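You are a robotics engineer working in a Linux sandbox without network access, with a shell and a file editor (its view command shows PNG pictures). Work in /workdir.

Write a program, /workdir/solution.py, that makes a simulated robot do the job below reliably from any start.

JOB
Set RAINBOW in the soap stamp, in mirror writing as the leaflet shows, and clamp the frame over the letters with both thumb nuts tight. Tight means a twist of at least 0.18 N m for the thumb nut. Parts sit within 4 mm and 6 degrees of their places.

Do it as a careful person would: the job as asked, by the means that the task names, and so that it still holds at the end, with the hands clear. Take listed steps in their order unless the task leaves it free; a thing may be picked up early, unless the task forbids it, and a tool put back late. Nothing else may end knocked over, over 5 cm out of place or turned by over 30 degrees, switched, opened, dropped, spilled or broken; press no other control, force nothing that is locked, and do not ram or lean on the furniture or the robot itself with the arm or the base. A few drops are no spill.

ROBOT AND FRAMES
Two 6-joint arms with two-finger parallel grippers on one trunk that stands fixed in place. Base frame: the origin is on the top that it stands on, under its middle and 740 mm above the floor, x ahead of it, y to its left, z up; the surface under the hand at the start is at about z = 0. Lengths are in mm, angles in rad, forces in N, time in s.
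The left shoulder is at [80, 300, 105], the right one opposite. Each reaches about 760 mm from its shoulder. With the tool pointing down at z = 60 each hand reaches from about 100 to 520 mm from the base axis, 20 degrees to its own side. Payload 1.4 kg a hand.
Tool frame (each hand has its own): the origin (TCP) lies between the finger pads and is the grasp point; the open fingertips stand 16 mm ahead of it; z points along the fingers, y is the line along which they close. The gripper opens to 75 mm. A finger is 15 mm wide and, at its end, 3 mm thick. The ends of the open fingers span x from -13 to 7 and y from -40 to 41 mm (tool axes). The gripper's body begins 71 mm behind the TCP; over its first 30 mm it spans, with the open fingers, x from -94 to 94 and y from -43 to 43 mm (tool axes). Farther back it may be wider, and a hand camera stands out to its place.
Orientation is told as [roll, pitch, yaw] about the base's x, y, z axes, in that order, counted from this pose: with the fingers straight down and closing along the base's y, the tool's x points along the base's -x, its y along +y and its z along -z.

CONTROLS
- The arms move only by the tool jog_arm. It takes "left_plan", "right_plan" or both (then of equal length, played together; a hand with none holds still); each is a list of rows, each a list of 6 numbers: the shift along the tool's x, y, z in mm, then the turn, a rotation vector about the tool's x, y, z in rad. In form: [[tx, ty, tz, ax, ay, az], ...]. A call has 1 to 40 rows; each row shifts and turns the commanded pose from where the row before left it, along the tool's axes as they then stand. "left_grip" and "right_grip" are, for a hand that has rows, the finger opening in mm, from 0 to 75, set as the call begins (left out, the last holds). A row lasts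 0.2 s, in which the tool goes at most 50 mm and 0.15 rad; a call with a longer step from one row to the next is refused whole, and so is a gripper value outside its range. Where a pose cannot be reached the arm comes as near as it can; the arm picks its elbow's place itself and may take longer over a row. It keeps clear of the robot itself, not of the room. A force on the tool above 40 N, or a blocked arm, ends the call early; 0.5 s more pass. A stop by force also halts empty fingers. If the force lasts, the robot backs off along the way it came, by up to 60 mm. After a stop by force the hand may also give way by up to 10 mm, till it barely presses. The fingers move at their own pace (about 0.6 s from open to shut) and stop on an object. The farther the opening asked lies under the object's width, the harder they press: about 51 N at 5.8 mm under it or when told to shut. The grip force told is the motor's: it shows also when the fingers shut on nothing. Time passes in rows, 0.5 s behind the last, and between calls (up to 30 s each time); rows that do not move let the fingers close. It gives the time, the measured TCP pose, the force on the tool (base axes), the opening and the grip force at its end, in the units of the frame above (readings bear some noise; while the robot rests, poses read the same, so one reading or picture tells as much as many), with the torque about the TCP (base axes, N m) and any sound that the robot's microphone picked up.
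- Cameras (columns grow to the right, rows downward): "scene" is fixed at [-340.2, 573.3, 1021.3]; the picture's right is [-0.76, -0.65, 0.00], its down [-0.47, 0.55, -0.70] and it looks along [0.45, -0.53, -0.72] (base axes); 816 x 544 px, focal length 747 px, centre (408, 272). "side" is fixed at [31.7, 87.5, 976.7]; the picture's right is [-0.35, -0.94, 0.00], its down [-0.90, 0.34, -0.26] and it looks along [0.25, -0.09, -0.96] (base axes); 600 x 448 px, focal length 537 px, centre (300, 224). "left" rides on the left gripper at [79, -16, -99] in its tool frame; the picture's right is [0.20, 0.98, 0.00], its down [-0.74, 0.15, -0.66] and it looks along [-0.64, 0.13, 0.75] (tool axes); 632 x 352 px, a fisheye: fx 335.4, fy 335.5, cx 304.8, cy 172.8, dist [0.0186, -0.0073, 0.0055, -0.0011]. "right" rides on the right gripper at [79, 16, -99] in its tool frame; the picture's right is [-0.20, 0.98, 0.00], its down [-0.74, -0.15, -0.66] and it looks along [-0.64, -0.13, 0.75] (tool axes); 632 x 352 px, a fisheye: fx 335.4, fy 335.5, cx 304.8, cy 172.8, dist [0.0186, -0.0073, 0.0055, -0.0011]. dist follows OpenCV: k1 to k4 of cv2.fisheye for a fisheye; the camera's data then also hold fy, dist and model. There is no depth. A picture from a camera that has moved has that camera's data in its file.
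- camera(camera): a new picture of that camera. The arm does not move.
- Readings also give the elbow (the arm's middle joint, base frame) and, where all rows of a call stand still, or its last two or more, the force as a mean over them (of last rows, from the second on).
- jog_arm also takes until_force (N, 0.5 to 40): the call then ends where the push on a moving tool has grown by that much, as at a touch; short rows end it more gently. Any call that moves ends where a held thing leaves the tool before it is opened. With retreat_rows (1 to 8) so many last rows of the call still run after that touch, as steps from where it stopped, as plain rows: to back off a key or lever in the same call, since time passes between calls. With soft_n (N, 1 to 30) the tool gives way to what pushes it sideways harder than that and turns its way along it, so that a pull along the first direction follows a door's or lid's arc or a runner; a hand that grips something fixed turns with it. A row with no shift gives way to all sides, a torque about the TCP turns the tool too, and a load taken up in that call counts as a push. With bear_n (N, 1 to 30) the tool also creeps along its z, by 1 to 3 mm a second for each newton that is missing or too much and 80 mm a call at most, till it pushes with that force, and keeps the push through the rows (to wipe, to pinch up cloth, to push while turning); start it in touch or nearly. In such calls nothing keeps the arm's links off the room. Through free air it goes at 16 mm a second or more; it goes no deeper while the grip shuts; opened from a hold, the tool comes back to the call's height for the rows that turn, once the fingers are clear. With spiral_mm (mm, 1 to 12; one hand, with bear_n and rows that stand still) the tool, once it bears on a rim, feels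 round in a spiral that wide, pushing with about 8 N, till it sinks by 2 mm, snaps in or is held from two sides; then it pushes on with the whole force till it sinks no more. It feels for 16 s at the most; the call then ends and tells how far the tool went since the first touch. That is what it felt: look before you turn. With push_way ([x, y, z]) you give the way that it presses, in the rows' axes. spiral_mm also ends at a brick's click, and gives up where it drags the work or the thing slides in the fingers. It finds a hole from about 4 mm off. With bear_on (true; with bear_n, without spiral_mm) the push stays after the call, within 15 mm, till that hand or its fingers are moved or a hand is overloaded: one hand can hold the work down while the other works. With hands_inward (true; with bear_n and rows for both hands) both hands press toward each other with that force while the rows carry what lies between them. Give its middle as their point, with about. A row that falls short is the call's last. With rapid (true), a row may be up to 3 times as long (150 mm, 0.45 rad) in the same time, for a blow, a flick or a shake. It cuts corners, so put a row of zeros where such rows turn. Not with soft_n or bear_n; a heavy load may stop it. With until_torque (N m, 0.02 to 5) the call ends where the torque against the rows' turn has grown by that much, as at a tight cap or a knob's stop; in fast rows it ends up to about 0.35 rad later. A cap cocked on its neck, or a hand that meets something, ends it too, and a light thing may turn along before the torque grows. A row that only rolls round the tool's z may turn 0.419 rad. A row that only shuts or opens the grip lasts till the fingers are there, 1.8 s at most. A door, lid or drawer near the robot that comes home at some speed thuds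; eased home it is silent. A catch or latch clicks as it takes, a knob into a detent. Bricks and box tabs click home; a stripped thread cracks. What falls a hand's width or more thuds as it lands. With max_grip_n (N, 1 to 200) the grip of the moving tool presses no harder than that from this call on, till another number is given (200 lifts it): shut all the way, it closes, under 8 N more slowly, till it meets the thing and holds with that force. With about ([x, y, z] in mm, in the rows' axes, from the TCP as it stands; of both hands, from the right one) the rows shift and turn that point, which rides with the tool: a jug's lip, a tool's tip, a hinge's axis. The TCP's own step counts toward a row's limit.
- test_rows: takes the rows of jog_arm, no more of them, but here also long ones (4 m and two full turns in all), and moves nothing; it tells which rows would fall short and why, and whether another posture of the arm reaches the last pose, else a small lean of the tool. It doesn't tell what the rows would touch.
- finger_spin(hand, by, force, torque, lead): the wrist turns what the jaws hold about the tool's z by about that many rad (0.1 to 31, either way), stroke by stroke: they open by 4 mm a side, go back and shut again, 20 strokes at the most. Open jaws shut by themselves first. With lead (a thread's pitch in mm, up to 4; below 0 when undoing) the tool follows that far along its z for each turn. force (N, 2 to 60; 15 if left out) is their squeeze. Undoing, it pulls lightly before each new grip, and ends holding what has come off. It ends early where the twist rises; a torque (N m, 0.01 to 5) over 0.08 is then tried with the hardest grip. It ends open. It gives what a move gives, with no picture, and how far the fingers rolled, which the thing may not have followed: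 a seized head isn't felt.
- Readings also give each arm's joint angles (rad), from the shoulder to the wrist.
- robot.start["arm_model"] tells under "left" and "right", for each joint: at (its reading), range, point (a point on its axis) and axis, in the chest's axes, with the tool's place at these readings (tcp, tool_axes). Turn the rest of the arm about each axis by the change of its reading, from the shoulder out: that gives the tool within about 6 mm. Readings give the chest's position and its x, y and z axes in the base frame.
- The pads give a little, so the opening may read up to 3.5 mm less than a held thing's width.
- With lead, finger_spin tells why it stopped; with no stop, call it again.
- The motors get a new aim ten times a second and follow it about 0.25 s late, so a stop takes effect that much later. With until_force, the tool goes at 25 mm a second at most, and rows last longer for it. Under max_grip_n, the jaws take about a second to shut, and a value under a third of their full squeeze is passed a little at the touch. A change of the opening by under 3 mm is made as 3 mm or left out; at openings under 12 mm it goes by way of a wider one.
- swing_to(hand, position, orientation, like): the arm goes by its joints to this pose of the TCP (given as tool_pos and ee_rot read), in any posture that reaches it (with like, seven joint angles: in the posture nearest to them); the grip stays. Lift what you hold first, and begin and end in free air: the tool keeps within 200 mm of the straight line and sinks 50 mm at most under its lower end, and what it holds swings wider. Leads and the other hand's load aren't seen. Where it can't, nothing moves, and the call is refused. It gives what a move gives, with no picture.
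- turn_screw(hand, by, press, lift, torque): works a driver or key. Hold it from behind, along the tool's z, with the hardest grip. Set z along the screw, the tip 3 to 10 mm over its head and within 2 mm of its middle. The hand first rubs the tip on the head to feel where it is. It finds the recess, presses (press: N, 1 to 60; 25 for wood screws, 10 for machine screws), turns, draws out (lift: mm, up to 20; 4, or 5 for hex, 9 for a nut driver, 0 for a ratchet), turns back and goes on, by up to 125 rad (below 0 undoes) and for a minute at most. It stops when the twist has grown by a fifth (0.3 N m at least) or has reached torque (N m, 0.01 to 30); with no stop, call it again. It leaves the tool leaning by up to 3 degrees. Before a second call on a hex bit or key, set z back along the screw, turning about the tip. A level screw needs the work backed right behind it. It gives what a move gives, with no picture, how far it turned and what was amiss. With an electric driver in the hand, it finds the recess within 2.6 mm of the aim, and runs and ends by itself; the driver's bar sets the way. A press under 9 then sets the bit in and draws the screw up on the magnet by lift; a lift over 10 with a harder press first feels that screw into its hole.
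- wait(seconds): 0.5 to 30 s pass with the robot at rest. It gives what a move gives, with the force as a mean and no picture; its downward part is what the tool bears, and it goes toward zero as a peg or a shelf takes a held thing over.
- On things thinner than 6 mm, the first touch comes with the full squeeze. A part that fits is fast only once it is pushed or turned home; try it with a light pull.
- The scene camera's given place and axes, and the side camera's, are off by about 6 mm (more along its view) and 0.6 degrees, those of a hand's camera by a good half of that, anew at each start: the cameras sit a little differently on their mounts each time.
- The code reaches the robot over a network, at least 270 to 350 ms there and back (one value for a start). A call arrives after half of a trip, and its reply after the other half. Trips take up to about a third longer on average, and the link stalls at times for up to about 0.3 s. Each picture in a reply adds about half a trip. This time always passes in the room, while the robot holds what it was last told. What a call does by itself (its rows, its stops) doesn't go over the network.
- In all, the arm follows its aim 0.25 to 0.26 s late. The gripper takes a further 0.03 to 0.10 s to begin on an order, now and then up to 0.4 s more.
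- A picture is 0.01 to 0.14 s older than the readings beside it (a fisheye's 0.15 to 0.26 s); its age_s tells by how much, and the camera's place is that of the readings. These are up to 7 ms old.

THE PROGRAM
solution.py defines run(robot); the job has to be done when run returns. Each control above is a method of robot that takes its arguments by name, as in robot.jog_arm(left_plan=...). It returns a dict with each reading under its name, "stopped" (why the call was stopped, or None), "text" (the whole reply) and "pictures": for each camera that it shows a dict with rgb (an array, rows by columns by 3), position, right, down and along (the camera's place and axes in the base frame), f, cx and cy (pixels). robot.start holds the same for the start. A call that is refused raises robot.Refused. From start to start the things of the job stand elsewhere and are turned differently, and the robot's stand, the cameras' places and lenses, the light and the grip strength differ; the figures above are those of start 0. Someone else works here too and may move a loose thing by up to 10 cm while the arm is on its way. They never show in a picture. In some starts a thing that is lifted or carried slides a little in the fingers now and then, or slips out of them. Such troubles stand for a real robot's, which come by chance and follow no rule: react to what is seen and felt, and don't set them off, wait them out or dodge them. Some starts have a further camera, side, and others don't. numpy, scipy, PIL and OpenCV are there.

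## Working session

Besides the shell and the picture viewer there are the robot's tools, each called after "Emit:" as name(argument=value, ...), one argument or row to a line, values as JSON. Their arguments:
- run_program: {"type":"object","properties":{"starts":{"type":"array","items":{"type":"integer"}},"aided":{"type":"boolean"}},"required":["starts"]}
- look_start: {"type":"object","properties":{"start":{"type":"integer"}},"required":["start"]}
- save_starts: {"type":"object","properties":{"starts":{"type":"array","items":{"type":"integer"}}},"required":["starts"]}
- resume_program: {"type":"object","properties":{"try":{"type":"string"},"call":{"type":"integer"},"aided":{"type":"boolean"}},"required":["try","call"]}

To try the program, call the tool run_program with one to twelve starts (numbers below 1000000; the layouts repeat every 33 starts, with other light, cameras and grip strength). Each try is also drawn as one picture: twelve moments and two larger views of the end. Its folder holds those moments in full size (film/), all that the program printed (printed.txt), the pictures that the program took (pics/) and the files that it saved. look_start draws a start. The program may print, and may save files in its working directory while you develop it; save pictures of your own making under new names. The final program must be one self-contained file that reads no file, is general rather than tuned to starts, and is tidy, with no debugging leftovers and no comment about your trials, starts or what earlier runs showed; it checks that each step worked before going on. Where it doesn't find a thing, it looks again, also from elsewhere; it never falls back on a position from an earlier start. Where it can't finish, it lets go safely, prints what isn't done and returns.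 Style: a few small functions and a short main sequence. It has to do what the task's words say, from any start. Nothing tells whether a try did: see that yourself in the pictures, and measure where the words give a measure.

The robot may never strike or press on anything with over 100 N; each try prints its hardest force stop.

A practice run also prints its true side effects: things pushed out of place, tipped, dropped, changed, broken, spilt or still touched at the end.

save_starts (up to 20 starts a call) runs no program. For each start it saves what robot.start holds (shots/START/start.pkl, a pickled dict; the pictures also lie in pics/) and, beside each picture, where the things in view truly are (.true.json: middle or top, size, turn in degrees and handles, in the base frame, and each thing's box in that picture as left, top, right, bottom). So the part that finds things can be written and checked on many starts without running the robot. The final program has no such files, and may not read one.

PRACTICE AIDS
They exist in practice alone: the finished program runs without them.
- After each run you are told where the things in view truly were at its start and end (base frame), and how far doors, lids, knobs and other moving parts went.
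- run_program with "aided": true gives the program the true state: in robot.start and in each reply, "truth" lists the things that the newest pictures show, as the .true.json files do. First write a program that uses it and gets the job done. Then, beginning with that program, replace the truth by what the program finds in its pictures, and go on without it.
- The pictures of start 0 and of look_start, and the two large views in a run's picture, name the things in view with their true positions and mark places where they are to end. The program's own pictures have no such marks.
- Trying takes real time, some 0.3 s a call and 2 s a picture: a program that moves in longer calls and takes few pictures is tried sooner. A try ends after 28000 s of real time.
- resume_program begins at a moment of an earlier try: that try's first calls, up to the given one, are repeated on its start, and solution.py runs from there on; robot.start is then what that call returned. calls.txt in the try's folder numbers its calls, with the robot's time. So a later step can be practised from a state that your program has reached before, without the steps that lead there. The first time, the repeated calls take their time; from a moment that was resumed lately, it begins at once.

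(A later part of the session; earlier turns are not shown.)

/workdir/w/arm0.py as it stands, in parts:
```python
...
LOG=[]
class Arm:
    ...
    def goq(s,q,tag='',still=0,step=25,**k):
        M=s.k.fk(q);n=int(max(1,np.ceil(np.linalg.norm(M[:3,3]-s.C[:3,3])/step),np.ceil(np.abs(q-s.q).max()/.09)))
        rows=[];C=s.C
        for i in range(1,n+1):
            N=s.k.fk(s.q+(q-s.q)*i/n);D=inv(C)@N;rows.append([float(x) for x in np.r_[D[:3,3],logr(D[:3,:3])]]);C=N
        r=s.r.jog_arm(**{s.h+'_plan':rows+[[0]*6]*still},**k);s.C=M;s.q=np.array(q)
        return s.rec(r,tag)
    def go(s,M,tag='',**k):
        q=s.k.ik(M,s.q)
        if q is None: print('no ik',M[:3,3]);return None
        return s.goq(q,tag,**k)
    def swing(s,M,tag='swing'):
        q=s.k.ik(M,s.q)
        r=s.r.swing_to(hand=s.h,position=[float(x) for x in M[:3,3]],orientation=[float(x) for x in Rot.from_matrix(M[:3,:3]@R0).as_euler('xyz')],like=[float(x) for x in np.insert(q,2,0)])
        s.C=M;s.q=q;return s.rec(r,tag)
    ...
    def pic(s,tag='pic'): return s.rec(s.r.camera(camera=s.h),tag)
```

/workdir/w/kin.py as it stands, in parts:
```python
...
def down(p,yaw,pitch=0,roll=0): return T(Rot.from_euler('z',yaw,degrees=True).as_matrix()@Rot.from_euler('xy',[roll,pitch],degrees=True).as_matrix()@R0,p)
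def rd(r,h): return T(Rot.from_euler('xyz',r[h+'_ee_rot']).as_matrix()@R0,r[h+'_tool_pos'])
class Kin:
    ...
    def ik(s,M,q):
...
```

Emit:
run_program(
  starts=[0,3],
)

```text
start 0: the program crashed; ended at 349 s after 254 calls; force stops 0; side effects: none; picture: runs/005_start0/film.png
truly, at the start (base frame, mm): red letter block middle [395.0, -165.0, 15.0], turned 26.0 degrees; orange letter block middle [330.0, 1.0, 15.0], turned -125.0 degrees; yellow letter block middle [261.0, 106.0, 15.0], turned 154.0 degrees; green letter block middle [150.0, 113.0, 15.0], turned -136.0 degrees; teal letter block middle [381.0, -101.0, 15.0], turned 165.0 degrees; blue letter block middle [76.0, -103.0, 15.0], turned 0.0 degrees; purple letter block middle [217.0, 20.0, 15.0], turned 8.0 degrees; clamp frame middle [292.0, -329.0, 4.0], turned -5.0 degrees; thumb nut middle [306.0, 121.0, 6.0], turned 64.0 degrees; thumb nut middle [146.0, -212.0, 6.0], turned 5.0 degrees; red soap arch middle [298.0, -442.0, 27.0], turned -86.0 degrees; letter rack middle [315.0, -140.0, 6.0], turned -90.0 degrees; stamp leaflet middle [552.0, -106.0, 133.0], turned -93.0 degrees; soap stamp body middle [217.0, -140.0, 20.0], turned -90.0 degrees; green soap arch middle [213.0, -458.0, 17.0], turned -94.0 degrees; yellow soap arch middle [355.0, -600.0, 20.0], turned -93.0 degrees
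truly, at the end (base frame, mm): red letter block middle [395.0, -165.0, 15.0], turned 26.0 degrees; orange letter block middle [330.0, 1.0, 15.0], turned -125.0 degrees; yellow letter block middle [261.0, 106.0, 15.0], turned 154.0 degrees; green letter block middle [150.0, 113.0, 15.0], turned -136.0 degrees; teal letter block middle [381.0, -101.0, 15.0], turned 165.0 degrees; blue letter block middle [76.0, -103.0, 15.0], turned 0.0 degrees; purple letter block middle [217.0, 20.0, 15.0], turned 8.0 degrees; clamp frame middle [292.0, -329.0, 4.0], turned -5.0 degrees; thumb nut middle [306.0, 121.0, 6.0], turned 64.0 degrees; thumb nut middle [146.0, -212.0, 6.0], turned 5.0 degrees; soap stamp body middle [217.0, -140.0, 20.0], turned -90.0 degrees; letter rack middle [315.0, -140.0, 6.0], turned -90.0 degrees; red soap arch middle [298.0, -442.0, 27.0], turned -86.0 degrees; stamp leaflet middle [552.0, -106.0, 133.0], turned -93.0 degrees; green soap arch middle [213.0, -458.0, 17.0], turned -94.0 degrees
time_s: 1.3
left_tool_pos: [399.3, 292.0, 115.1]
left_ee_rot: [-0.024, -0.002, 0.007]
left_contact_force: [-0.2, -0.2, 0.6]
left_ft_torque: [-0.05, -0.01, 0.0]
left_opening: 74.9
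left_grasp_force: 0.1
left_joint angles: [0.01, 0.435, 0.0, 1.335, 1.372, 1.548, 0.017]
left_elbow: [190.9, 299.1, 345.1]
right_tool_pos: [244.6, -162.3, 112.7]
right_ee_rot: [0.0, 0.042, 0.04]
right_contact_force: [3.1, 0.7, 0.6]
right_ft_torque: [0.02, 0.11, 0.02]
right_opening: 74.9
right_grasp_force: 0.0
right_joint angles: [0.534, 0.019, 0.0, 1.864, 1.295, 1.55, 0.494]
right_elbow: [81.0, -286.9, 369.0]
chest position: [0.0, 0.1, 105.1]
chest axes: [[1.0, 0.0, 0.0], [0.0, 1.0, 0.0], [0.0, 0.0, 1.0]]
Traceback (most recent call last):
  File "solution.py", line 79, in run
    a.goq(q0+rng.uniform(-1,1,6)*.06,'rand',still=2);a.wait(.5)
    ~~~~~^^^^^^^^^^^^^^^^^^^^^^^^^^^^^^^^^^^^^^^^^^^
  File "solution.py", line 53, in goq
    r=s.r.jog_arm(**{s.h+'_plan':rows+[[0]*6]*still},**k);s.C=M;s.q=np.array(q)
Refused: row 1 steps farther than a row can; nothing moved

start 3: the program crashed; ended at 360 s after 254 calls; force stops 0; side effects: none; picture: runs/005_start3/film.png
truly, at the start (base frame, mm): red letter block middle [367.0, -333.0, 15.0], turned 3.0 degrees; orange letter block middle [176.0, 139.0, 15.0], turned -89.0 degrees; yellow letter block middle [157.0, -221.0, 15.0], turned 131.0 degrees; green letter block middle [387.0, 57.0, 15.0], turned -99.0 degrees; teal letter block middle [220.0, 190.0, 15.0], turned -120.0 degrees; blue letter block middle [420.0, -68.0, 15.0], turned 7.0 degrees; purple letter block middle [338.0, 127.0, 15.0], turned 51.0 degrees; clamp frame middle [308.0, -208.0, 4.0], turned 2.0 degrees; thumb nut middle [147.0, 32.0, 6.0], turned -16.0 degrees; thumb nut middle [86.0, 66.0, 6.0], turned 24.0 degrees; red soap arch middle [298.0, -342.0, 27.0], turned -86.0 degrees; green soap arch middle [213.0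, -358.0, 17.0], turned -94.0 degrees; yellow soap arch middle [355.0, -500.0, 20.0], turned -93.0 degrees; rainbow leaflet middle [529.0, -500.0, 133.0], turned -90.0 degrees; rainbow mould middle [240.0, -500.0, 20.0], turned -90.0 degrees; letter rack middle [315.0, -40.0, 6.0], turned -90.0 degrees
truly, at the end (base frame, mm): red letter block middle [367.0, -333.0, 15.0], turned 3.0 degrees; orange letter block middle [176.0, 139.0, 15.0], turned -89.0 degrees; yellow letter block middle [157.0, -221.0, 15.0], turned 131.0 degrees; green letter block middle [387.0, 57.0, 15.0], turned -99.0 degrees; teal letter block middle [220.0, 190.0, 15.0], turned -120.0 degrees; blue letter block middle [420.0, -68.0, 15.0], turned 7.0 degrees; purple letter block middle [338.0, 127.0, 15.0], turned 51.0 degrees; clamp frame middle [308.0, -208.0, 4.0], turned 2.0 degrees; thumb nut middle [147.0, 32.0, 6.0], turned -16.0 degrees; thumb nut middle [86.0, 66.0, 6.0], turned 24.0 degrees; soap stamp body middle [217.0, -40.0, 20.0], turned -90.0 degrees; letter rack middle [315.0, -40.0, 6.0], turned -90.0 degrees; red soap arch middle [298.0, -342.0, 27.0], turned -86.0 degrees; green soap arch middle [213.0, -358.0, 17.0], turned -94.0 degrees; stamp leaflet middle [555.0, -15.0, 133.0], turned -88.0 degrees; rainbow mould middle [240.0, -500.0, 20.0], turned -90.0 degrees
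time_s: 1.4
left_tool_pos: [398.7, 292.4, 123.8]
left_ee_rot: [-0.019, 0.002, 0.007]
left_contact_force: [-0.4, -0.3, -0.9]
left_ft_torque: [0.02, -0.02, 0.02]
left_opening: 74.9
left_grasp_force: 0.1
left_joint angles: [0.01, 0.436, 0.0, 1.297, 1.408, 1.552, 0.017]
left_elbow: [192.3, 299.0, 344.0]
right_tool_pos: [244.9, -161.3, 112.0]
right_ee_rot: [0.0, 0.043, 0.04]
right_contact_force: [2.6, 0.7, 1.7]
right_ft_torque: [0.03, 0.14, 0.04]
right_opening: 74.9
right_grasp_force: 0.0
right_joint angles: [0.538, 0.023, 0.0, 1.862, 1.295, 1.55, 0.497]
right_elbow: [82.0, -286.9, 369.0]
chest position: [0.1, 0.1, 104.8]
chest axes: [[1.0, 0.0, 0.0], [0.0, 1.0, 0.0], [0.0, 0.0, 1.0]]
Traceback (most recent call last):
  File "solution.py", line 79, in run
    a.goq(q0+rng.uniform(-1,1,6)*.06,'rand',still=2);a.wait(.5)
    ~~~~~^^^^^^^^^^^^^^^^^^^^^^^^^^^^^^^^^^^^^^^^^^^
  File "solution.py", line 53, in goq
    r=s.r.jog_arm(**{s.h+'_plan':rows+[[0]*6]*still},**k);s.C=M;s.q=np.array(q)
Refused: row 1 steps farther than a row can; nothing moved
```

```bash
cd /workdir; python3 -c "import matplotlib; print(matplotlib.__version__)"; python3 - <<'E'
import sys;sys.path.insert(0,'w')
from kin import *
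import pickle
np.set_printoptions(linewidth=200,suppress=True)
for st in (0,3):
  s=pickle.load(open(f'shots/{st}/start.pkl','rb'));L=pickle.load(open(f'runs/005_start{st}/log.pkl','rb'))
  k=Kin(s,'right');print(st)
  for r in L:
    q=k.ik(rd(r,'right'),r['qc']);r['q']=q
    if not r['tag'].startswith('sweep'): print(r['tag'],r['time_s'],((q-r['qc'])*1000).round(1),(rd(r,'right')[:3,3]-r['cmd'][:3,3]).round(1),r['right_contact_force'])
  q0=L[3]['qc']
  for j in range(6):
    S=[r for r in L if r['tag']==f'sweep{j}']
    print(j,' '.join(f"{(r['qc']-q0)[j]*1000:.0f}:{(r['q']-q0)[j]*1000:.1f}" for r in S))
E
```

```text
0
swing 1.3 [ -3.6  14.5 -17.3  39.7 -20.  -44. ] [-5.4 -2.3  2.7] [3.1, 0.7, 0.6]
wait 2.6 [ -2.7  14.1 -13.8  17.7 -20.8 -16.8] [-1.9  1.4  1.1] [2.4, 1.6, 1.8]
wait 5.4 [ -2.7  13.3 -12.6  17.3 -20.8 -16.7] [-2.1  1.3  1. ] [2.7, 1.2, 0.8]
go 9.1 [-10.3  20.9 -15.1  17.9 -17.3  33.4] [-2.3 -0.1 -0.8] [2.7, 1.6, 1.5]
wait 10.4 [-11.4  20.8 -15.5  19.3 -18.9  11.3] [-1.5 -0.3 -0.7] [0.9, 2.3, 1.3]
wait 12.3 [-11.1  20.6 -15.3  19.3 -19.   11.6] [-1.6 -0.3 -0.7] [1.6, 1.7, 1.1]
wait 16.2 [ -9.2  18.8 -13.2  17.8 -17.4  11.5] [-1.8 -0.3 -0.8] [2.8, 1.7, 1.0]
wait 59.7 [-11.4  13.4  -5.4  15.  -15.1   6.3] [-1.8 -2.  -1.4] [2.4, 0.9, 1.0]
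wait 103.2 [ -1.6 -12.8  -2.3  11.5 -11.7   5.2] [-2.8 -0.7  3.2] [-1.0, -0.6, 0.1]
wait 146.9 [  0.6  -6.2 -17.3  10.1 -10.4   4.5] [-0.3  2.9  5.1] [0.5, -0.7, 2.2]
wait 190.5 [  1.2  -4.9  -8.3 -12.8  -8.8   5.3] [1.7 5.3 2.2] [0.6, -0.8, 1.1]
wait 234.4 [ -3.   -3.6  -5.1  -7.8 -24.3   2.9] [-0.8  4.6  1. ] [-0.4, -0.5, 0.2]
wait 278.0 [ -1.3  -1.7  -5.5  -5.6 -14.3 -13.5] [0.7 3.5 1. ] [0.3, -0.6, 0.3]
rand 279.6 [ -9.5  21.9  14.9  22.7 -21.4 -15.7] [-5.9 -6.7 -9. ] [1.8, -1.4, -1.8]
wait 280.9 [ -8.2  21.1  15.   22.3 -19.7 -14.5] [-5.9 -6.6 -8.8] [0.3, -0.9, -2.1]
rand 282.6 [ -4.9  -8.  -26.5  -9.6 -24.1  18. ] [2.5 9.1 5.7] [-0.3, 0.5, 1.2]
wait 283.9 [ -4.3  -6.9 -26.9  -8.9 -22.8  18.6] [2.5 9.  5.6] [0.1, -0.1, 1.7]
rand 285.5 [ -6.4  20.2 -22.5  24.1 -17.2 -15.9] [-0.5  0.8  1. ] [2.8, 2.7, 1.1]
wait 286.9 [ -5.4  19.1 -19.9  22.7 -17.2 -14.8] [-0.9  0.7  0.6] [2.9, 2.4, 1.0]
rand 288.5 [ 11.2 -11.4  16.2  20.9   4.2 -15.9] [-6.6 -5.7 -0.9] [-3.2, -1.6, -1.7]
wait 289.9 [ 11.4 -13.5  17.6  18.7   4.6 -15.6] [-6.5 -5.6 -0.8] [-3.1, -1.8, -1.7]
rand 291.7 [ -9.1  -7.8 -16.  -17.3  -3.  -13.2] [6.6 5.7 3.5] [1.3, -0.8, 2.1]
wait 293.1 [-10.   -7.2 -16.2 -16.6  -4.5 -14.1] [6.5 5.6 3.4] [1.4, -0.7, 1.3]
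rand 294.7 [-7.  -8.3 17.1  6.3 16.6 19. ] [-1.1 -7.6 -1.4] [0.1, -3.0, -1.7]
wait 296.0 [-6.8 -8.  16.8  6.3 16.6 19.3] [-1.1 -7.5 -1.4] [0.2, -1.9, -2.0]
rand 297.7 [ 11.8 -15.5 -17.3  19.9   9.2  15.8] [-0.9  1.3  7.7] [-0.1, 0.8, 1.2]
wait 299.1 [ 11.8 -15.3 -16.6  19.1   9.2  15.8] [-0.9  1.3  7.5] [-0.4, 0.8, 1.6]
rand 300.8 [ -0.4  18.   14.8 -13.   20.2 -18. ] [ 3.  -2.7 -6.7] [0.4, 0.2, -3.1]
wait 302.1 [ -0.5  18.5  13.9 -12.6  20.2 -18. ] [ 3.1 -2.6 -6.6] [-0.3, 0.1, -2.2]
rand 303.7 [  8.  -15.4 -16.1  19.3 -22.9  15.2] [-4.6  4.   6.5] [-0.5, 1.0, 2.1]
wait 305.0 [  8.5 -14.1 -16.1  19.6 -21.6  15.8] [-4.6  3.9  6.3] [0.0, 1.2, 1.3]
rand 306.6 [ -9.   18.1  19.  -17.2  20.4  14.9] [ 2.8 -4.2 -7.8] [0.6, -0.6, -2.8]
wait 308.0 [ -8.5  18.6  17.7 -16.4  20.4  15.4] [ 2.8 -4.  -7.6] [-0.6, -1.3, -3.9]
rand 309.5 [ -7.2  12.6  22.1   4.7  13.8 -13.1] [-0.6 -7.8 -7.3] [0.5, -2.4, -2.5]
wait 310.8 [ -7.   13.4  20.9   5.1  13.8 -12.9] [-0.5 -7.6 -7.2] [0.1, -2.1, -1.2]
rand 312.4 [  8.9 -11.9  -8.5  21.7 -19.8 -17.6] [-4.9  1.5  4.6] [-0.9, -0.4, 1.0]
wait 313.8 [  8.3 -11.9  -8.1  21.3 -19.8 -18.2] [-4.8  1.4  4.5] [-0.8, -0.2, 2.0]
rand 315.2 [-10.8 -13.6 -18.3 -12.3 -19.7 -19.6] [5.2 6.6 5.6] [0.1, -0.6, 1.3]
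wait 316.5 [-10.1 -12.6 -18.6 -11.5 -18.5 -18.8] [5.1 6.5 5.5] [0.6, -1.1, 1.5]
rand 318.0 [-13.4  18.1 -17.6 -15.8  -9.5   5.9] [ 5.5  5.8 -0.8] [2.6, 3.0, 0.5]
wait 319.3 [-13.1  17.9 -17.  -16.2  -9.5   6.3] [ 5.4  5.8 -0.9] [2.4, 3.2, 0.3]
rand 320.7 [  7.5 -14.3  -7.9 -16.9  21.3  10.9] [5.2 3.9 3.7] [-0.6, 0.3, 0.9]
wait 322.1 [  5.  -15.3  -6.9 -17.4  18.5  11.3] [5.1 3.7 3.6] [-2.1, -1.5, 0.5]
rand 323.7 [ -8.9 -12.9  14.8  -6.3 -18.7 -13.2] [-1.9 -1.6 -1.3] [-1.4, -2.7, -1.9]
wait 325.0 [ -9.  -12.4  14.   -5.9 -18.7 -13.3] [-1.8 -1.5 -1.2] [-1.1, -3.2, -1.3]
rand 326.6 [  6.3 -14.1 -16.5  -3.5  18.4  15.6] [4.6 3.5 6. ] [-0.6, 1.7, 1.7]
wait 327.9 [  6.3 -14.2 -15.9  -3.3  17.8  13.5] [4.5 3.4 5.9] [-1.1, 0.9, 1.8]
rand 329.6 [ -8.8  -5.1  20.5  19.7  18.  -18.3] [ -1.4 -11.4  -1.7] [-0.3, -2.5, -2.5]
wait 331.0 [ -9.   -6.1  20.6  19.   16.8 -18.7] [ -1.4 -11.2  -1.6] [-0.1, -2.6, -1.5]
rand 332.6 [  7.5  14.7 -12.7  16.5  -8.8  12.1] [-3.2  1.8 -0.2] [0.9, 3.7, 1.3]
wait 333.9 [  7.2  15.  -12.6  16.   -8.8  11.9] [-3.1  1.8 -0.3] [2.2, 3.5, 1.1]
rand 335.4 [-14.8  14.7 -12.4  10.9 -22.2   7. ] [-0.5  0.3 -0.7] [3.6, 2.0, 1.9]
wait 336.7 [-14.3  14.9 -12.4  11.5 -21.5   7.5] [-0.6  0.2 -0.7] [2.8, 1.8, 0.9]
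rand 338.2 [  6.5  20.2 -12.6 -22.6  22.3 -12.1] [ 7.9  5.4 -1.8] [1.7, 3.2, 0.6]
wait 339.6 [  6.4  19.7 -12.2 -22.6  22.3 -11.2] [ 7.8  5.3 -1.8] [1.9, 3.2, 0.6]
rand 341.2 [ -8.8  12.1  25.9   5.3  -7.4 -18.2] [-3.2 -7.  -8.9] [0.3, -0.1, -1.5]
wait 342.5 [ -8.7  12.8  24.4   6.   -7.3 -18. ] [-3.1 -6.8 -8.7] [0.7, -1.3, -2.3]
rand 343.9 [ -0.5 -20.1   6.1  -7.2 -20.2 -18.5] [-1.7  2.   2.1] [-1.0, -1.2, 0.2]
wait 345.3 [ -0.5 -18.    6.   -6.9 -19.6 -14.6] [-1.8  1.9  1.7] [-2.4, -2.8, -0.7]
rand 346.8 [-10.5   3.8 -16.1 -16.1 -20.9  13.7] [3.  6.9 1.6] [1.9, 1.2, 2.2]
wait 348.1 [-10.4   3.3 -15.2 -16.4 -20.9  13.8] [2.9 6.8 1.5] [1.3, 1.7, 1.4]
0 5:-5.9 10:-3.6 15:3.1 20:6.0 25:12.9 30:19.7 35:24.0 40:30.2 35:29.7 30:28.9 25:25.0 20:23.6 15:23.4 10:17.1 5:12.3 0:5.6 -5:2.8 -10:-1.5 -15:-7.8 -20:-10.7 -25:-18.4 -30:-20.2 -35:-25.4 -40:-33.7 -35:-33.4 -30:-32.0 -25:-28.9 -20:-26.3 -15:-25.9 -10:-23.0 -5:-16.9 0:-12.3
1 5:13.2 10:13.8 15:15.4 20:13.9 25:14.3 30:16.0 35:25.0 40:24.5 35:25.3 30:24.3 25:23.8 20:24.2 15:23.0 10:24.2 5:22.7 0:23.0 -5:16.7 -10:16.6 -15:5.0 -20:5.0 -25:-4.6 -30:-8.5 -35:-10.7 -40:-21.7 -35:-21.9 -30:-20.9 -25:-21.9 -20:-21.2 -15:-20.9 -10:-21.9 -5:-13.1 0:-13.1
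2 5:-2.6 10:-2.0 15:-1.0 20:3.1 25:8.0 30:11.5 35:19.6 40:22.0 35:22.7 30:21.8 25:21.3 20:21.6 15:21.9 10:20.6 5:20.5 0:19.4 -5:13.8 -10:11.5 -15:4.5 -20:2.2 -25:-5.6 -30:-9.5 -35:-17.6 -40:-18.3 -35:-18.7 -30:-18.6 -25:-19.3 -20:-19.6 -15:-19.0 -10:-17.6 -5:-18.4 0:-16.3
3 10:9.9 20:12.6 30:13.8 40:18.5 50:28.8 60:45.8 70:52.4 80:62.9 70:63.5 60:62.5 50:60.0 40:60.7 30:47.4 20:40.6 10:31.4 0:21.6 -10:13.4 -20:3.2 -30:-6.3 -40:-15.3 -50:-28.4 -60:-34.0 -70:-39.1 -80:-51.0 -70:-55.1 -60:-53.2 -50:-52.5 -40:-49.9 -30:-45.8 -20:-35.7 -10:-24.4 0:-15.3
4 10:-6.4 20:-5.0 30:7.6 40:17.8 50:27.6 60:39.6 70:50.9 80:62.3 70:61.0 60:61.1 50:57.4 40:57.5 30:55.3 20:43.9 10:31.8 0:21.2 -10:10.4 -20:-1.0 -30:-12.2 -40:-23.0 -50:-27.4 -60:-37.8 -70:-48.6 -80:-59.2 -70:-59.6 -60:-58.0 -50:-58.2 -40:-55.3 -30:-52.6 -20:-41.1 -10:-28.4 0:-24.3
5 10:3.8 20:4.1 30:13.5 40:23.7 50:31.9 60:41.0 70:50.4 80:58.9 70:59.1 60:58.1 50:57.5 40:55.2 30:45.2 20:33.2 10:23.7 0:12.5 -10:0.9 -20:-8.8 -30:-11.4 -40:-23.7 -50:-33.8 -60:-45.3 -70:-55.6 -80:-65.8 -70:-65.3 -60:-64.4 -50:-62.5 -40:-57.2 -30:-45.4 -20:-33.8 -10:-23.4 0:-15.8
3
swing 1.4 [ -1.4  18.4 -18.3  37.7 -20.5 -41.8] [-5.1 -1.3  2. ] [2.6, 0.7, 1.7]
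wait 2.7 [  1.   19.  -16.   20.2 -15.9 -10.2] [-2.   1.7  0.5] [2.1, 1.3, 2.1]
wait 5.6 [  1.1  18.2 -14.8  19.8 -15.9 -10.1] [-2.2  1.6  0.4] [2.7, 0.7, 1.5]
go 9.3 [ -5.3  22.2 -19.7  22.1 -16.6  31.5] [-2.8  0.8  0.1] [1.2, 2.1, 1.1]
wait 10.6 [ -5.7  15.8 -15.2  18.  -16.   12. ] [-1.9  0.5  0.3] [2.9, 2.8, 1.3]
wait 12.5 [ -4.6  16.6 -15.3  18.8 -14.8  11.1] [-2.   0.4  0.2] [2.8, 3.1, 1.1]
wait 16.4 [ -4.5  15.6 -13.9  18.5 -14.8  11.3] [-2.2  0.2  0.1] [2.1, 2.3, 1.6]
wait 61.5 [ -9.8  12.6  -9.8  16.9 -13.8   2.9] [-1.3 -1.3 -0.2] [0.8, 0.4, 1.0]
wait 106.6 [ -0.3 -15.6  -4.4  10.7 -11.    3.6] [-2.4  0.   4.2] [-0.1, -0.3, 0.8]
wait 151.3 [ -2.9  -6.4 -11.9   8.4 -10.2   1. ] [-0.2  1.5  3.9] [0.7, 0.4, 2.0]
wait 196.3 [ -3.7  -4.7  -6.1 -15.2  -9.    0.3] [2.7 4.5 1.6] [-0.2, 0.1, 0.6]
wait 241.3 [  0.5  -3.6  -5.4  -6.5 -15.9   2.4] [-0.4  4.1  1.3] [0.7, 0.4, 0.8]
wait 286.3 [  0.9  -3.2  -4.   -4.4 -14.4  -9.3] [-0.3  3.3  1. ] [-0.2, -0.5, -0.2]
rand 288.1 [ -8.6  21.3   6.6  30.5 -20.  -17.9] [-5.6 -6.5 -6.7] [0.7, -0.3, -2.0]
wait 289.5 [ -8.7  20.    6.8  29.3 -20.4 -17.9] [-5.5 -6.3 -6.5] [1.2, -0.4, -2.2]
rand 291.2 [ -3.5 -14.7 -21.4  -7.   -8.3  10.5] [3.5 6.2 6.6] [0.9, -0.4, 1.2]
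wait 292.6 [ -3.1 -15.5 -20.3  -7.4  -8.2   8.9] [3.4 6.1 6.5] [-0.1, 0.1, 1.5]
rand 294.2 [ -1.4  16.  -18.6  26.7 -17.7  -5.8] [-2.8  0.3  1. ] [2.3, 2.0, 2.6]
wait 295.6 [ -1.1  15.8 -18.4  26.7 -17.7  -5.5] [-2.9  0.3  1. ] [2.6, 1.2, 1.0]
rand 297.3 [ 14.3 -10.    6.7  27.2   0.8  -8.6] [-7.3 -4.1  1. ] [-3.1, -3.1, -1.6]
wait 298.7 [ 15.2 -10.6   7.   26.3   2.5  -7.7] [-7.2 -4.   1.1] [-2.2, -2.2, -2.4]
rand 300.6 [ -7.2  -6.  -16.6 -14.9  10.2 -15. ] [7.9 4.3 3.8] [0.8, -0.4, 0.9]
wait 302.0 [ -6.9  -4.4 -17.1 -13.7  10.7 -14.6] [7.8 4.2 3.7] [0.3, -0.4, 0.8]
rand 303.7 [-9.8 -8.7 20.1 13.  19.  14.3] [ -1.6 -10.2  -1.7] [-1.2, -1.6, -1.2]
wait 305.1 [-9.3 -8.1 19.2 13.4 19.  14.7] [ -1.6 -10.   -1.6] [-1.7, -2.2, -1.5]
rand 306.8 [ 11.3 -14.4 -16.4  23.9  17.9  13.7] [-0.3 -0.6  7.8] [-1.2, 0.0, 2.0]
wait 308.2 [ 11.3 -14.8 -15.2  23.1  17.9  13.8] [-0.4 -0.7  7.6] [-1.0, -0.1, 1.9]
rand 310.0 [ -0.3  20.7  13.7 -13.8  22.  -10.9] [ 3.2 -2.5 -7. ] [0.6, 0.9, -1.7]
wait 311.4 [  0.2  20.7  12.9 -13.   21.9 -10.3] [ 3.1 -2.4 -6.8] [0.6, -0.3, -1.6]
rand 313.1 [ 13.8 -13.4 -21.6  25.3 -19.6  17.2] [-5.1  4.7  7.6] [-2.0, 0.9, 3.0]
wait 314.4 [ 13.  -12.6 -21.6  24.4 -19.6  16.3] [-4.8  4.7  7.4] [-1.7, 1.3, 1.8]
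rand 316.1 [ -9.6  25.9   8.8 -16.7  21.3   7.2] [ 5.  -2.4 -7.1] [1.1, 0.7, -2.7]
wait 317.4 [ -9.1  26.4   7.8 -16.3  21.3   7.7] [ 5.  -2.2 -7. ] [0.7, -0.1, -1.8]
rand 319.0 [ -2.2  18.3   7.8   7.7   9.4 -15.9] [-0.  -4.2 -5.3] [0.4, -1.2, -2.0]
wait 320.4 [ -2.   19.1   6.3   8.5   9.4 -15.7] [ 0.1 -4.  -5.1] [0.4, -1.7, -2.0]
rand 322.1 [  3.4 -10.3 -21.2  22.9 -18.2 -15. ] [-2.   2.8  7.1] [-0.3, 1.2, 2.6]
wait 323.5 [  3.1 -10.5 -20.2  22.1 -18.2 -15.3] [-2.   2.7  6.9] [-0.7, 0.5, 1.8]
rand 325.0 [-12.5 -14.9 -11.9 -14.8 -16.5 -18.3] [5.1 5.1 4.5] [-0.2, 0.3, 2.6]
wait 326.4 [-11.9 -13.6 -12.5 -13.3 -16.1 -17.7] [4.9 5.  4.4] [0.6, -1.1, 1.2]
rand 327.9 [ -3.1  19.1 -11.8 -19.3  -7.1   0.3] [ 3.9  6.5 -2.3] [2.4, 3.3, 1.3]
wait 329.3 [ -2.8  18.4 -11.2 -19.3  -7.1  -0.4] [ 3.8  6.4 -2.3] [2.7, 2.4, 0.6]
rand 330.7 [  4.   -9.2  -8.7 -22.   15.9   8.2] [6.  5.  2.5] [0.0, -0.6, 0.7]
wait 332.1 [  4.2  -9.5  -8.  -22.5  15.7  10.4] [5.8 5.  2.4] [-0.4, 0.1, 1.1]
rand 333.8 [-10.8 -16.8  19.  -15.5 -20.1 -14.4] [-1.1 -0.9 -1.8] [-0.8, -3.7, -1.6]
wait 335.1 [-11.2 -16.1  17.9 -15.1 -20.1 -14.7] [-0.9 -0.8 -1.7] [-1.3, -3.2, -1.6]
rand 336.8 [  7.3 -10.8 -11.4  -6.4  16.8  11.9] [3.9 3.2 4.2] [0.6, 0.7, 1.0]
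wait 338.2 [  7.3 -10.6 -10.7  -7.2  16.8  11.9] [3.9 3.2 4. ] [-0.3, 0.3, 1.3]
rand 339.8 [ 1.7 -5.8 20.  10.  15.6 -8.3] [-2.4 -7.6 -2. ] [-1.4, -3.3, -0.3]
wait 341.2 [ 1.5 -5.4 19.2 10.4 15.5 -6.4] [-2.4 -7.5 -1.9] [-0.9, -3.2, -1.6]
rand 342.9 [  3.1  20.2 -15.9  23.1 -13.1  12.9] [-3.6  0.9 -0.6] [2.3, 2.1, 1.3]
wait 344.3 [  2.7  19.  -14.5  22.  -13.7  10.5] [-3.6  0.8 -0.7] [2.4, 3.6, 2.0]
rand 345.8 [ -9.1  16.3 -12.2  12.7 -18.8  -1.2] [-0.9  0.5 -0.9] [1.6, 2.1, 1.2]
wait 347.1 [ -8.7  15.6 -11.1  12.3 -18.7  -2.9] [-1.   0.4 -1. ] [2.2, 2.0, 0.7]
rand 348.6 [  4.8   9.8  -9.7 -12.8  16.5 -13.9] [ 5.6  3.4 -0.1] [1.0, 3.3, 1.0]
wait 350.0 [  4.9   9.3  -9.2 -12.7  16.5 -13.8] [ 5.5  3.3 -0.1] [1.1, 2.3, 0.2]
rand 351.7 [ -7.   16.8  16.5  11.1 -21.3 -11. ] [-5.1 -4.5 -8. ] [1.0, 0.3, -1.1]
wait 353.1 [ -6.1  16.1  16.4  10.7 -19.7 -10.1] [-5.  -4.4 -7.8] [1.2, 0.2, -1.3]
rand 354.5 [  3.  -14.   -7.2   0.1 -19.8 -10.1] [-1.6  3.9  4. ] [0.8, -0.7, 0.0]
wait 355.9 [  2.4 -14.1  -6.8  -0.3 -19.8 -10.6] [-1.5  3.8  3.9] [0.2, -0.9, 0.3]
rand 357.4 [ -7.3   6.6 -12.2 -17.8 -20.7  12. ] [2.2 6.9 0.1] [1.3, 1.6, 1.1]
wait 358.8 [ -6.4   7.5 -12.3 -17.1 -19.4  12.9] [ 2.1  6.8 -0. ] [1.8, 1.9, 0.4]
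0 5:-0.1 10:2.5 15:5.4 20:15.7 25:21.5 30:21.1 35:28.3 40:33.1 35:33.1 30:30.4 25:28.7 20:24.6 15:16.0 10:14.9 5:8.0 0:-0.2 -5:-2.3 -10:-4.0 -15:-7.4 -20:-13.2 -25:-21.3 -30:-25.1 -35:-31.3 -40:-32.4 -35:-32.4 -30:-31.5 -25:-28.8 -20:-29.3 -15:-23.4 -10:-17.8 -5:-15.9 0:-10.1
1 5:12.2 10:14.0 15:12.5 20:12.8 25:14.5 30:14.3 35:23.2 40:22.9 35:23.0 30:23.0 25:22.7 20:22.8 15:22.8 10:21.4 5:21.4 0:21.4 -5:17.0 -10:16.8 -15:6.5 -20:-1.2 -25:-1.2 -30:-12.3 -35:-15.1 -40:-27.3 -35:-26.9 -30:-26.5 -25:-26.8 -20:-25.4 -15:-25.4 -10:-25.2 -5:-26.1 0:-16.8
2 5:-2.8 10:-2.1 15:8.8 20:9.5 25:10.3 30:13.8 35:18.4 40:22.8 35:23.3 30:23.0 25:23.4 20:23.0 15:22.7 10:23.6 5:22.1 0:19.3 -5:14.4 -10:7.7 -15:5.1 -20:-5.6 -25:-6.4 -30:-11.2 -35:-13.3 -40:-22.3 -35:-22.5 -30:-23.7 -25:-22.5 -20:-22.3 -15:-21.0 -10:-21.0 -5:-16.0 0:-12.3
3 10:8.1 20:8.9 30:13.2 40:23.4 50:34.3 60:43.7 70:53.2 80:56.9 70:58.0 60:56.5 50:56.0 40:53.7 30:52.1 20:44.9 10:35.4 0:24.0 -10:9.8 -20:1.6 -30:-9.2 -40:-19.6 -50:-24.5 -60:-37.3 -70:-40.5 -80:-54.0 -70:-54.0 -60:-53.9 -50:-53.9 -40:-47.9 -30:-44.5 -20:-28.4 -10:-27.8 0:-15.2
4 10:-7.4 20:-2.3 30:10.7 40:14.9 50:28.3 60:34.3 70:47.1 80:60.1 70:61.0 60:59.4 50:57.4 40:55.8 30:50.0 20:40.8 10:30.7 0:22.0 -10:11.9 -20:4.2 -30:-11.7 -40:-19.7 -50:-26.7 -60:-36.9 -70:-46.1 -80:-62.0 -70:-63.3 -60:-60.5 -50:-59.7 -40:-58.1 -30:-52.3 -20:-38.1 -10:-32.5 0:-18.7
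5 10:2.0 20:4.8 30:18.6 40:24.7 50:39.1 60:40.1 70:52.1 80:62.0 70:62.3 60:61.8 50:60.8 40:55.8 30:43.2 20:30.0 10:24.1 0:11.9 -10:7.8 -20:-6.2 -30:-16.6 -40:-30.1 -50:-30.5 -60:-43.9 -70:-56.5 -80:-61.3 -70:-62.0 -60:-61.7 -50:-60.2 -40:-53.8 -30:-40.0 -20:-31.9 -10:-21.5 0:-12.6Traceback (most recent call last):
  File "<string>", line 1, in <module>
    import matplotlib; print(matplotlib.__version__)
    ^^^^^^^^^^^^^^^^^
ModuleNotFoundError: No module named 'matplotlib'
```

```bash
cd /workdir; sed -i 's|np.ceil(np.abs(q-s.q).max()/.09)|np.ceil(np.abs(q-s.q).sum()/.13)|' w/arm0.py
python3 - <<'E'
import re
s=open('/workdir/w/arm0.py').read()
s=s.replace("r=s.r.jog_arm(**{s.h+'_plan':rows+[[0]*6]*still},**k);","rows=rows+[[0]*6]*still\n        for i in range(0,len(rows),40): r=s.r.jog_arm(**{s.h+'_plan':rows[i:i+40]},**k)\n        ")
open('/workdir/w/arm0.py','w').write(s)
E
cat w/kin.py w/arm0.py > solution.py; cat >> solution.py <<'E'
def view(a,tg,yaw,z,pitch=0,roll=0,side=0,ahead=0):
    # tool pose with the target on the camera's middle ray
    M=down([0,0,z],yaw,pitch,roll);c=(M@[79,0,-99,1])[:3];d=M[:3,3]-c
    hit=c+d*(tg[2]-c[2])/d[2]
    M[:2,3]=np.array(tg[:2])-hit[:2]+M[:2,1]*side+M[:2,0]*ahead
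    return M
def run(robot):
  try:
    rng=np.random.default_rng(1)
    tr=robot.start['truth']
    rack=[t for t in tr if t['name']=='letter rack'][0]['centre'];st=np.array([rack[0]-98,rack[1],20.])
    for h,sg in (('right',1),('left',-1)):
        a=Arm(robot,h)
        home=down([300,-sg*300,120],0)
        a.swing(home)
        if h=='left' or 1:
          for g in (75,50,25,0,75):
            a.goq(a.q,'grip',still=5,**{h+'_grip':g});a.pic('finger')
        n=0
        yaws=sorted(rng.uniform(-50,130,60))
        for yaw in yaws:
            M=view(a,st+[0,rng.uniform(-50,50),0],sg*yaw,rng.uniform(75,125),rng.uniform(-12,8),rng.uniform(-8,8),0,rng.uniform(-20,20))
            if M[0,3]<130 or M[0,3]>340 or a.k.ik(M,a.q) is None or rng.random()<.5: continue
            a.go(M,'go',still=4);a.pic('stamp')
        a.go(down([250,-sg*200,115],0));a.go(down([300,-sg*380,125],0))
  finally:
    pickle.dump(LOG,open('log.pkl','wb'))
E
```

```text
(no output)
```

Emit:
run_program(
  starts=[3,10,14,18],
  aided=true,
)

```text
start 3: the program ran to its end; ended at 250 s after 124 calls; force stops 0; side effects: none; picture: runs/006_start3/film.png
truly, at the start (base frame, mm): red letter block middle [367.0, -333.0, 15.0], turned 3.0 degrees; orange letter block middle [176.0, 139.0, 15.0], turned -89.0 degrees; yellow letter block middle [157.0, -221.0, 15.0], turned 131.0 degrees; green letter block middle [387.0, 57.0, 15.0], turned -99.0 degrees; teal letter block middle [220.0, 190.0, 15.0], turned -120.0 degrees; blue letter block middle [420.0, -68.0, 15.0], turned 7.0 degrees; purple letter block middle [338.0, 127.0, 15.0], turned 51.0 degrees; clamp frame middle [308.0, -208.0, 4.0], turned 2.0 degrees; thumb nut middle [147.0, 32.0, 6.0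], turned -16.0 degrees; thumb nut middle [86.0, 66.0, 6.0], turned 24.0 degrees; red soap arch middle [298.0, -342.0, 27.0], turned -86.0 degrees; green soap arch middle [213.0, -358.0, 17.0], turned -94.0 degrees; yellow soap arch middle [355.0, -500.0, 20.0], turned -93.0 degrees; rainbow leaflet middle [529.0, -500.0, 133.0], turned -90.0 degrees; rainbow mould middle [240.0, -500.0, 20.0], turned -90.0 degrees; letter rack middle [315.0, -40.0, 6.0], turned -90.0 degrees
truly, at the end (base frame, mm): red letter block middle [367.0, -333.0, 15.0], turned 3.0 degrees; orange letter block middle [176.0, 139.0, 15.0], turned -89.0 degrees; yellow letter block middle [157.0, -221.0, 15.0], turned 131.0 degrees; green letter block middle [387.0, 57.0, 15.0], turned -99.0 degrees; teal letter block middle [220.0, 190.0, 15.0], turned -120.0 degrees; blue letter block middle [420.0, -68.0, 15.0], turned 7.0 degrees; purple letter block middle [338.0, 127.0, 15.0], turned 51.0 degrees; clamp frame middle [308.0, -208.0, 4.0], turned 2.0 degrees; thumb nut middle [147.0, 32.0, 6.0], turned -16.0 degrees; thumb nut middle [86.0, 66.0, 6.0], turned 24.0 degrees; red soap arch middle [298.0, -342.0, 27.0], turned -86.0 degrees; green soap arch middle [213.0, -358.0, 17.0], turned -94.0 degrees; yellow soap arch middle [355.0, -500.0, 20.0], turned -93.0 degrees; rainbow mould middle [240.0, -500.0, 20.0], turned -90.0 degrees; rainbow leaflet middle [529.0, -500.0, 133.0], turned -90.0 degrees; orange soap arch middle [300.0, -655.0, 24.0], turned -87.0 degrees

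start 10: the program ran to its end; ended at 240 s after 124 calls; force stops 0; side effects: none; picture: runs/006_start10/film.png
truly, at the start (base frame, mm): red letter block middle [367.0, 99.0, 15.0], turned 170.0 degrees; orange letter block middle [381.0, -264.0, 15.0], turned -123.0 degrees; yellow letter block middle [83.0, 146.0, 15.0], turned 173.0 degrees; green letter block middle [386.0, -108.0, 15.0], turned -72.0 degrees; teal letter block middle [155.0, -110.0, 15.0], turned 76.0 degrees; blue letter block middle [418.0, 135.0, 15.0], turned -173.0 degrees; purple letter block middle [250.0, 141.0, 15.0], turned -125.0 degrees; clamp frame middle [290.0, -212.0, 4.0], turned 0.0 degrees; thumb nut middle [382.0, 8.0, 6.0], turned -34.0 degrees; thumb nut middle [151.0, 257.0, 6.0], turned -10.0 degrees; red soap arch middle [298.0, -342.0, 27.0], turned -86.0 degrees; green soap arch middle [213.0, -358.0, 17.0], turned -94.0 degrees; yellow soap arch middle [355.0, -500.0, 20.0], turned -93.0 degrees; rainbow leaflet middle [529.0, -500.0, 133.0], turned -90.0 degrees; rainbow mould middle [240.0, -500.0, 20.0], turned -90.0 degrees; letter rack middle [315.0, -40.0, 6.0], turned -90.0 degrees
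truly, at the end (base frame, mm): red letter block middle [367.0, 99.0, 15.0], turned 170.0 degrees; orange letter block middle [381.0, -264.0, 15.0], turned -123.0 degrees; yellow letter block middle [83.0, 146.0, 15.0], turned 173.0 degrees; green letter block middle [386.0, -108.0, 15.0], turned -72.0 degrees; teal letter block middle [155.0, -110.0, 15.0], turned 76.0 degrees; blue letter block middle [418.0, 135.0, 15.0], turned -173.0 degrees; purple letter block middle [250.0, 141.0, 15.0], turned -125.0 degrees; clamp frame middle [290.0, -212.0, 4.0], turned 0.0 degrees; thumb nut middle [382.0, 8.0, 6.0], turned -34.0 degrees; thumb nut middle [151.0, 257.0, 6.0], turned -10.0 degrees; red soap arch middle [298.0, -342.0, 27.0], turned -86.0 degrees; green soap arch middle [213.0, -358.0, 17.0], turned -94.0 degrees; yellow soap arch middle [355.0, -500.0, 20.0], turned -93.0 degrees; rainbow mould middle [240.0, -500.0, 20.0], turned -90.0 degrees; rainbow leaflet middle [529.0, -500.0, 133.0], turned -90.0 degrees; orange soap arch middle [300.0, -655.0, 24.0], turned -87.0 degrees

start 14: the program ran to its end; ended at 241 s after 124 calls; force stops 0; side effects: none; picture: runs/006_start14/film.png
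truly, at the start (base frame, mm): red letter block middle [153.0, -46.0, 15.0], turned -34.0 degrees; orange letter block middle [428.0, 6.0, 15.0], turned -9.0 degrees; yellow letter block middle [425.0, -79.0, 15.0], turned -93.0 degrees; green letter block middle [109.0, 66.0, 15.0], turned 115.0 degrees; teal letter block middle [300.0, -176.0, 15.0], turned -7.0 degrees; blue letter block middle [284.0, 117.0, 15.0], turned 179.0 degrees; purple letter block middle [308.0, -263.0, 15.0], turned 114.0 degrees; clamp frame middle [290.0, -212.0, 4.0], turned 0.0 degrees; thumb nut middle [187.0, 184.0, 6.0], turned 150.0 degrees; thumb nut middle [124.0, -97.0, 6.0], turned 4.0 degrees; red soap arch middle [298.0, -342.0, 27.0], turned -86.0 degrees; green soap arch middle [213.0, -358.0, 17.0], turned -94.0 degrees; yellow soap arch middle [355.0, -500.0, 20.0], turned -93.0 degrees; rainbow leaflet middle [529.0, -500.0, 133.0], turned -90.0 degrees; rainbow mould middle [240.0, -500.0, 20.0], turned -90.0 degrees; letter rack middle [315.0, -40.0, 6.0], turned -90.0 degrees
truly, at the end (base frame, mm): red letter block middle [153.0, -46.0, 15.0], turned -34.0 degrees; orange letter block middle [428.0, 6.0, 15.0], turned -9.0 degrees; yellow letter block middle [425.0, -79.0, 15.0], turned -93.0 degrees; green letter block middle [109.0, 66.0, 15.0], turned 115.0 degrees; teal letter block middle [300.0, -176.0, 15.0], turned -7.0 degrees; blue letter block middle [284.0, 117.0, 15.0], turned 179.0 degrees; purple letter block middle [308.0, -263.0, 15.0], turned 114.0 degrees; clamp frame middle [290.0, -212.0, 4.0], turned 0.0 degrees; thumb nut middle [187.0, 184.0, 6.0], turned 150.0 degrees; thumb nut middle [124.0, -97.0, 6.0], turned 4.0 degrees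; red soap arch middle [298.0, -342.0, 27.0], turned -86.0 degrees; green soap arch middle [213.0, -358.0, 17.0], turned -94.0 degrees; yellow soap arch middle [355.0, -500.0, 20.0], turned -93.0 degrees; rainbow mould middle [240.0, -500.0, 20.0], turned -90.0 degrees; rainbow leaflet middle [529.0, -500.0, 133.0], turned -90.0 degrees; orange soap arch middle [300.0, -655.0, 24.0], turned -87.0 degrees

start 18: the program ran to its end; ended at 249 s after 124 calls; force stops 0; side effects: none; picture: runs/006_start18/film.png
truly, at the start (base frame, mm): red letter block middle [129.0, 138.0, 15.0], turned 2.0 degrees; orange letter block middle [357.0, -105.0, 15.0], turned 2.0 degrees; yellow letter block middle [264.0, 133.0, 15.0], turned -116.0 degrees; green letter block middle [90.0, -56.0, 15.0], turned -159.0 degrees; teal letter block middle [422.0, -127.0, 15.0], turned -122.0 degrees; blue letter block middle [387.0, -27.0, 15.0], turned -59.0 degrees; purple letter block middle [102.0, -171.0, 15.0], turned 11.0 degrees; clamp frame middle [265.0, -205.0, 4.0], turned 8.0 degrees; thumb nut middle [395.0, 32.0, 6.0], turned -127.0 degrees; thumb nut middle [264.0, 219.0, 6.0], turned -88.0 degrees; red soap arch middle [298.0, -342.0, 27.0], turned -86.0 degrees; green soap arch middle [213.0, -358.0, 17.0], turned -94.0 degrees; yellow soap arch middle [355.0, -500.0, 20.0], turned -93.0 degrees; rainbow leaflet middle [529.0, -500.0, 133.0], turned -90.0 degrees; rainbow mould middle [240.0, -500.0, 20.0], turned -90.0 degrees; letter rack middle [315.0, -40.0, 6.0], turned -90.0 degrees
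truly, at the end (base frame, mm): red letter block middle [129.0, 138.0, 15.0], turned 2.0 degrees; orange letter block middle [357.0, -105.0, 15.0], turned 2.0 degrees; yellow letter block middle [264.0, 133.0, 15.0], turned -116.0 degrees; green letter block middle [90.0, -56.0, 15.0], turned -159.0 degrees; teal letter block middle [422.0, -127.0, 15.0], turned -122.0 degrees; blue letter block middle [387.0, -27.0, 15.0], turned -59.0 degrees; purple letter block middle [102.0, -171.0, 15.0], turned 11.0 degrees; clamp frame middle [265.0, -205.0, 4.0], turned 8.0 degrees; thumb nut middle [395.0, 32.0, 6.0], turned -127.0 degrees; thumb nut middle [264.0, 219.0, 6.0], turned -88.0 degrees; red soap arch middle [298.0, -342.0, 27.0], turned -86.0 degrees; green soap arch middle [213.0, -358.0, 17.0], turned -94.0 degrees; yellow soap arch middle [355.0, -500.0, 20.0], turned -93.0 degrees; rainbow mould middle [240.0, -500.0, 20.0], turned -90.0 degrees; rainbow leaflet middle [529.0, -500.0, 133.0], turned -90.0 degrees; orange soap arch middle [300.0, -655.0, 24.0], turned -87.0 degrees
```

```bash
cd /workdir; cat > w/lib0.py <<'E'
import sys;sys.path.insert(0,'/workdir/w')
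from kin import *
import pickle,cv2
np.set_printoptions(linewidth=200,suppress=True)
def bgr(im,g=1.0): return np.clip(im[...,::-1].astype(float)*g,0,255).astype(np.uint8)
def grid(ims,cols,out=None):
    ims=list(ims);H=max(i.shape[0] for i in ims);W=max(i.shape[1] for i in ims)
    ims=[cv2.copyMakeBorder(i,0,H-i.shape[0],0,W-i.shape[1],0) for i in ims]
    while len(ims)%cols: ims.append(np.zeros_like(ims[0]))
    g=np.vstack([np.hstack(ims[i:i+cols]) for i in range(0,len(ims),cols)])
    if out: cv2.imwrite(out,g)
    return g
E
python3 - <<'E'
import sys;sys.path.insert(0,'w')
from lib0 import *
ims=[]
for st in (3,10,14,18):
    L=pickle.load(open(f'runs/006_start{st}/log.pkl','rb'))
    P=[r['pictures'][r['hand']]['rgb'] for r in L if r['tag']=='stamp']
    print(len(P))
    ims+=[bgr(P[i]) for i in (st%7,20+st%5,-1-st%9)]
grid(ims,3,'w/a.png')
L=pickle.load(open(f'runs/006_start3/log.pkl','rb'))
F=[r['pictures'][r['hand']]['rgb'] for r in L if r['tag']=='finger']
print([r[r['hand']+'_opening'] for r in L if r['tag']=='grip'])
grid([cv2.resize(bgr(F[i],1.8),None,fx=1.5,fy=1.5) for i in (0,5,2,7,3,8)],2,'w/b.png')
E
```

```text
49
49
49
49
[74.9, 49.9, 25.0, 0.0, 74.9, 74.9, 49.9, 25.0, 0.0, 74.6]
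```

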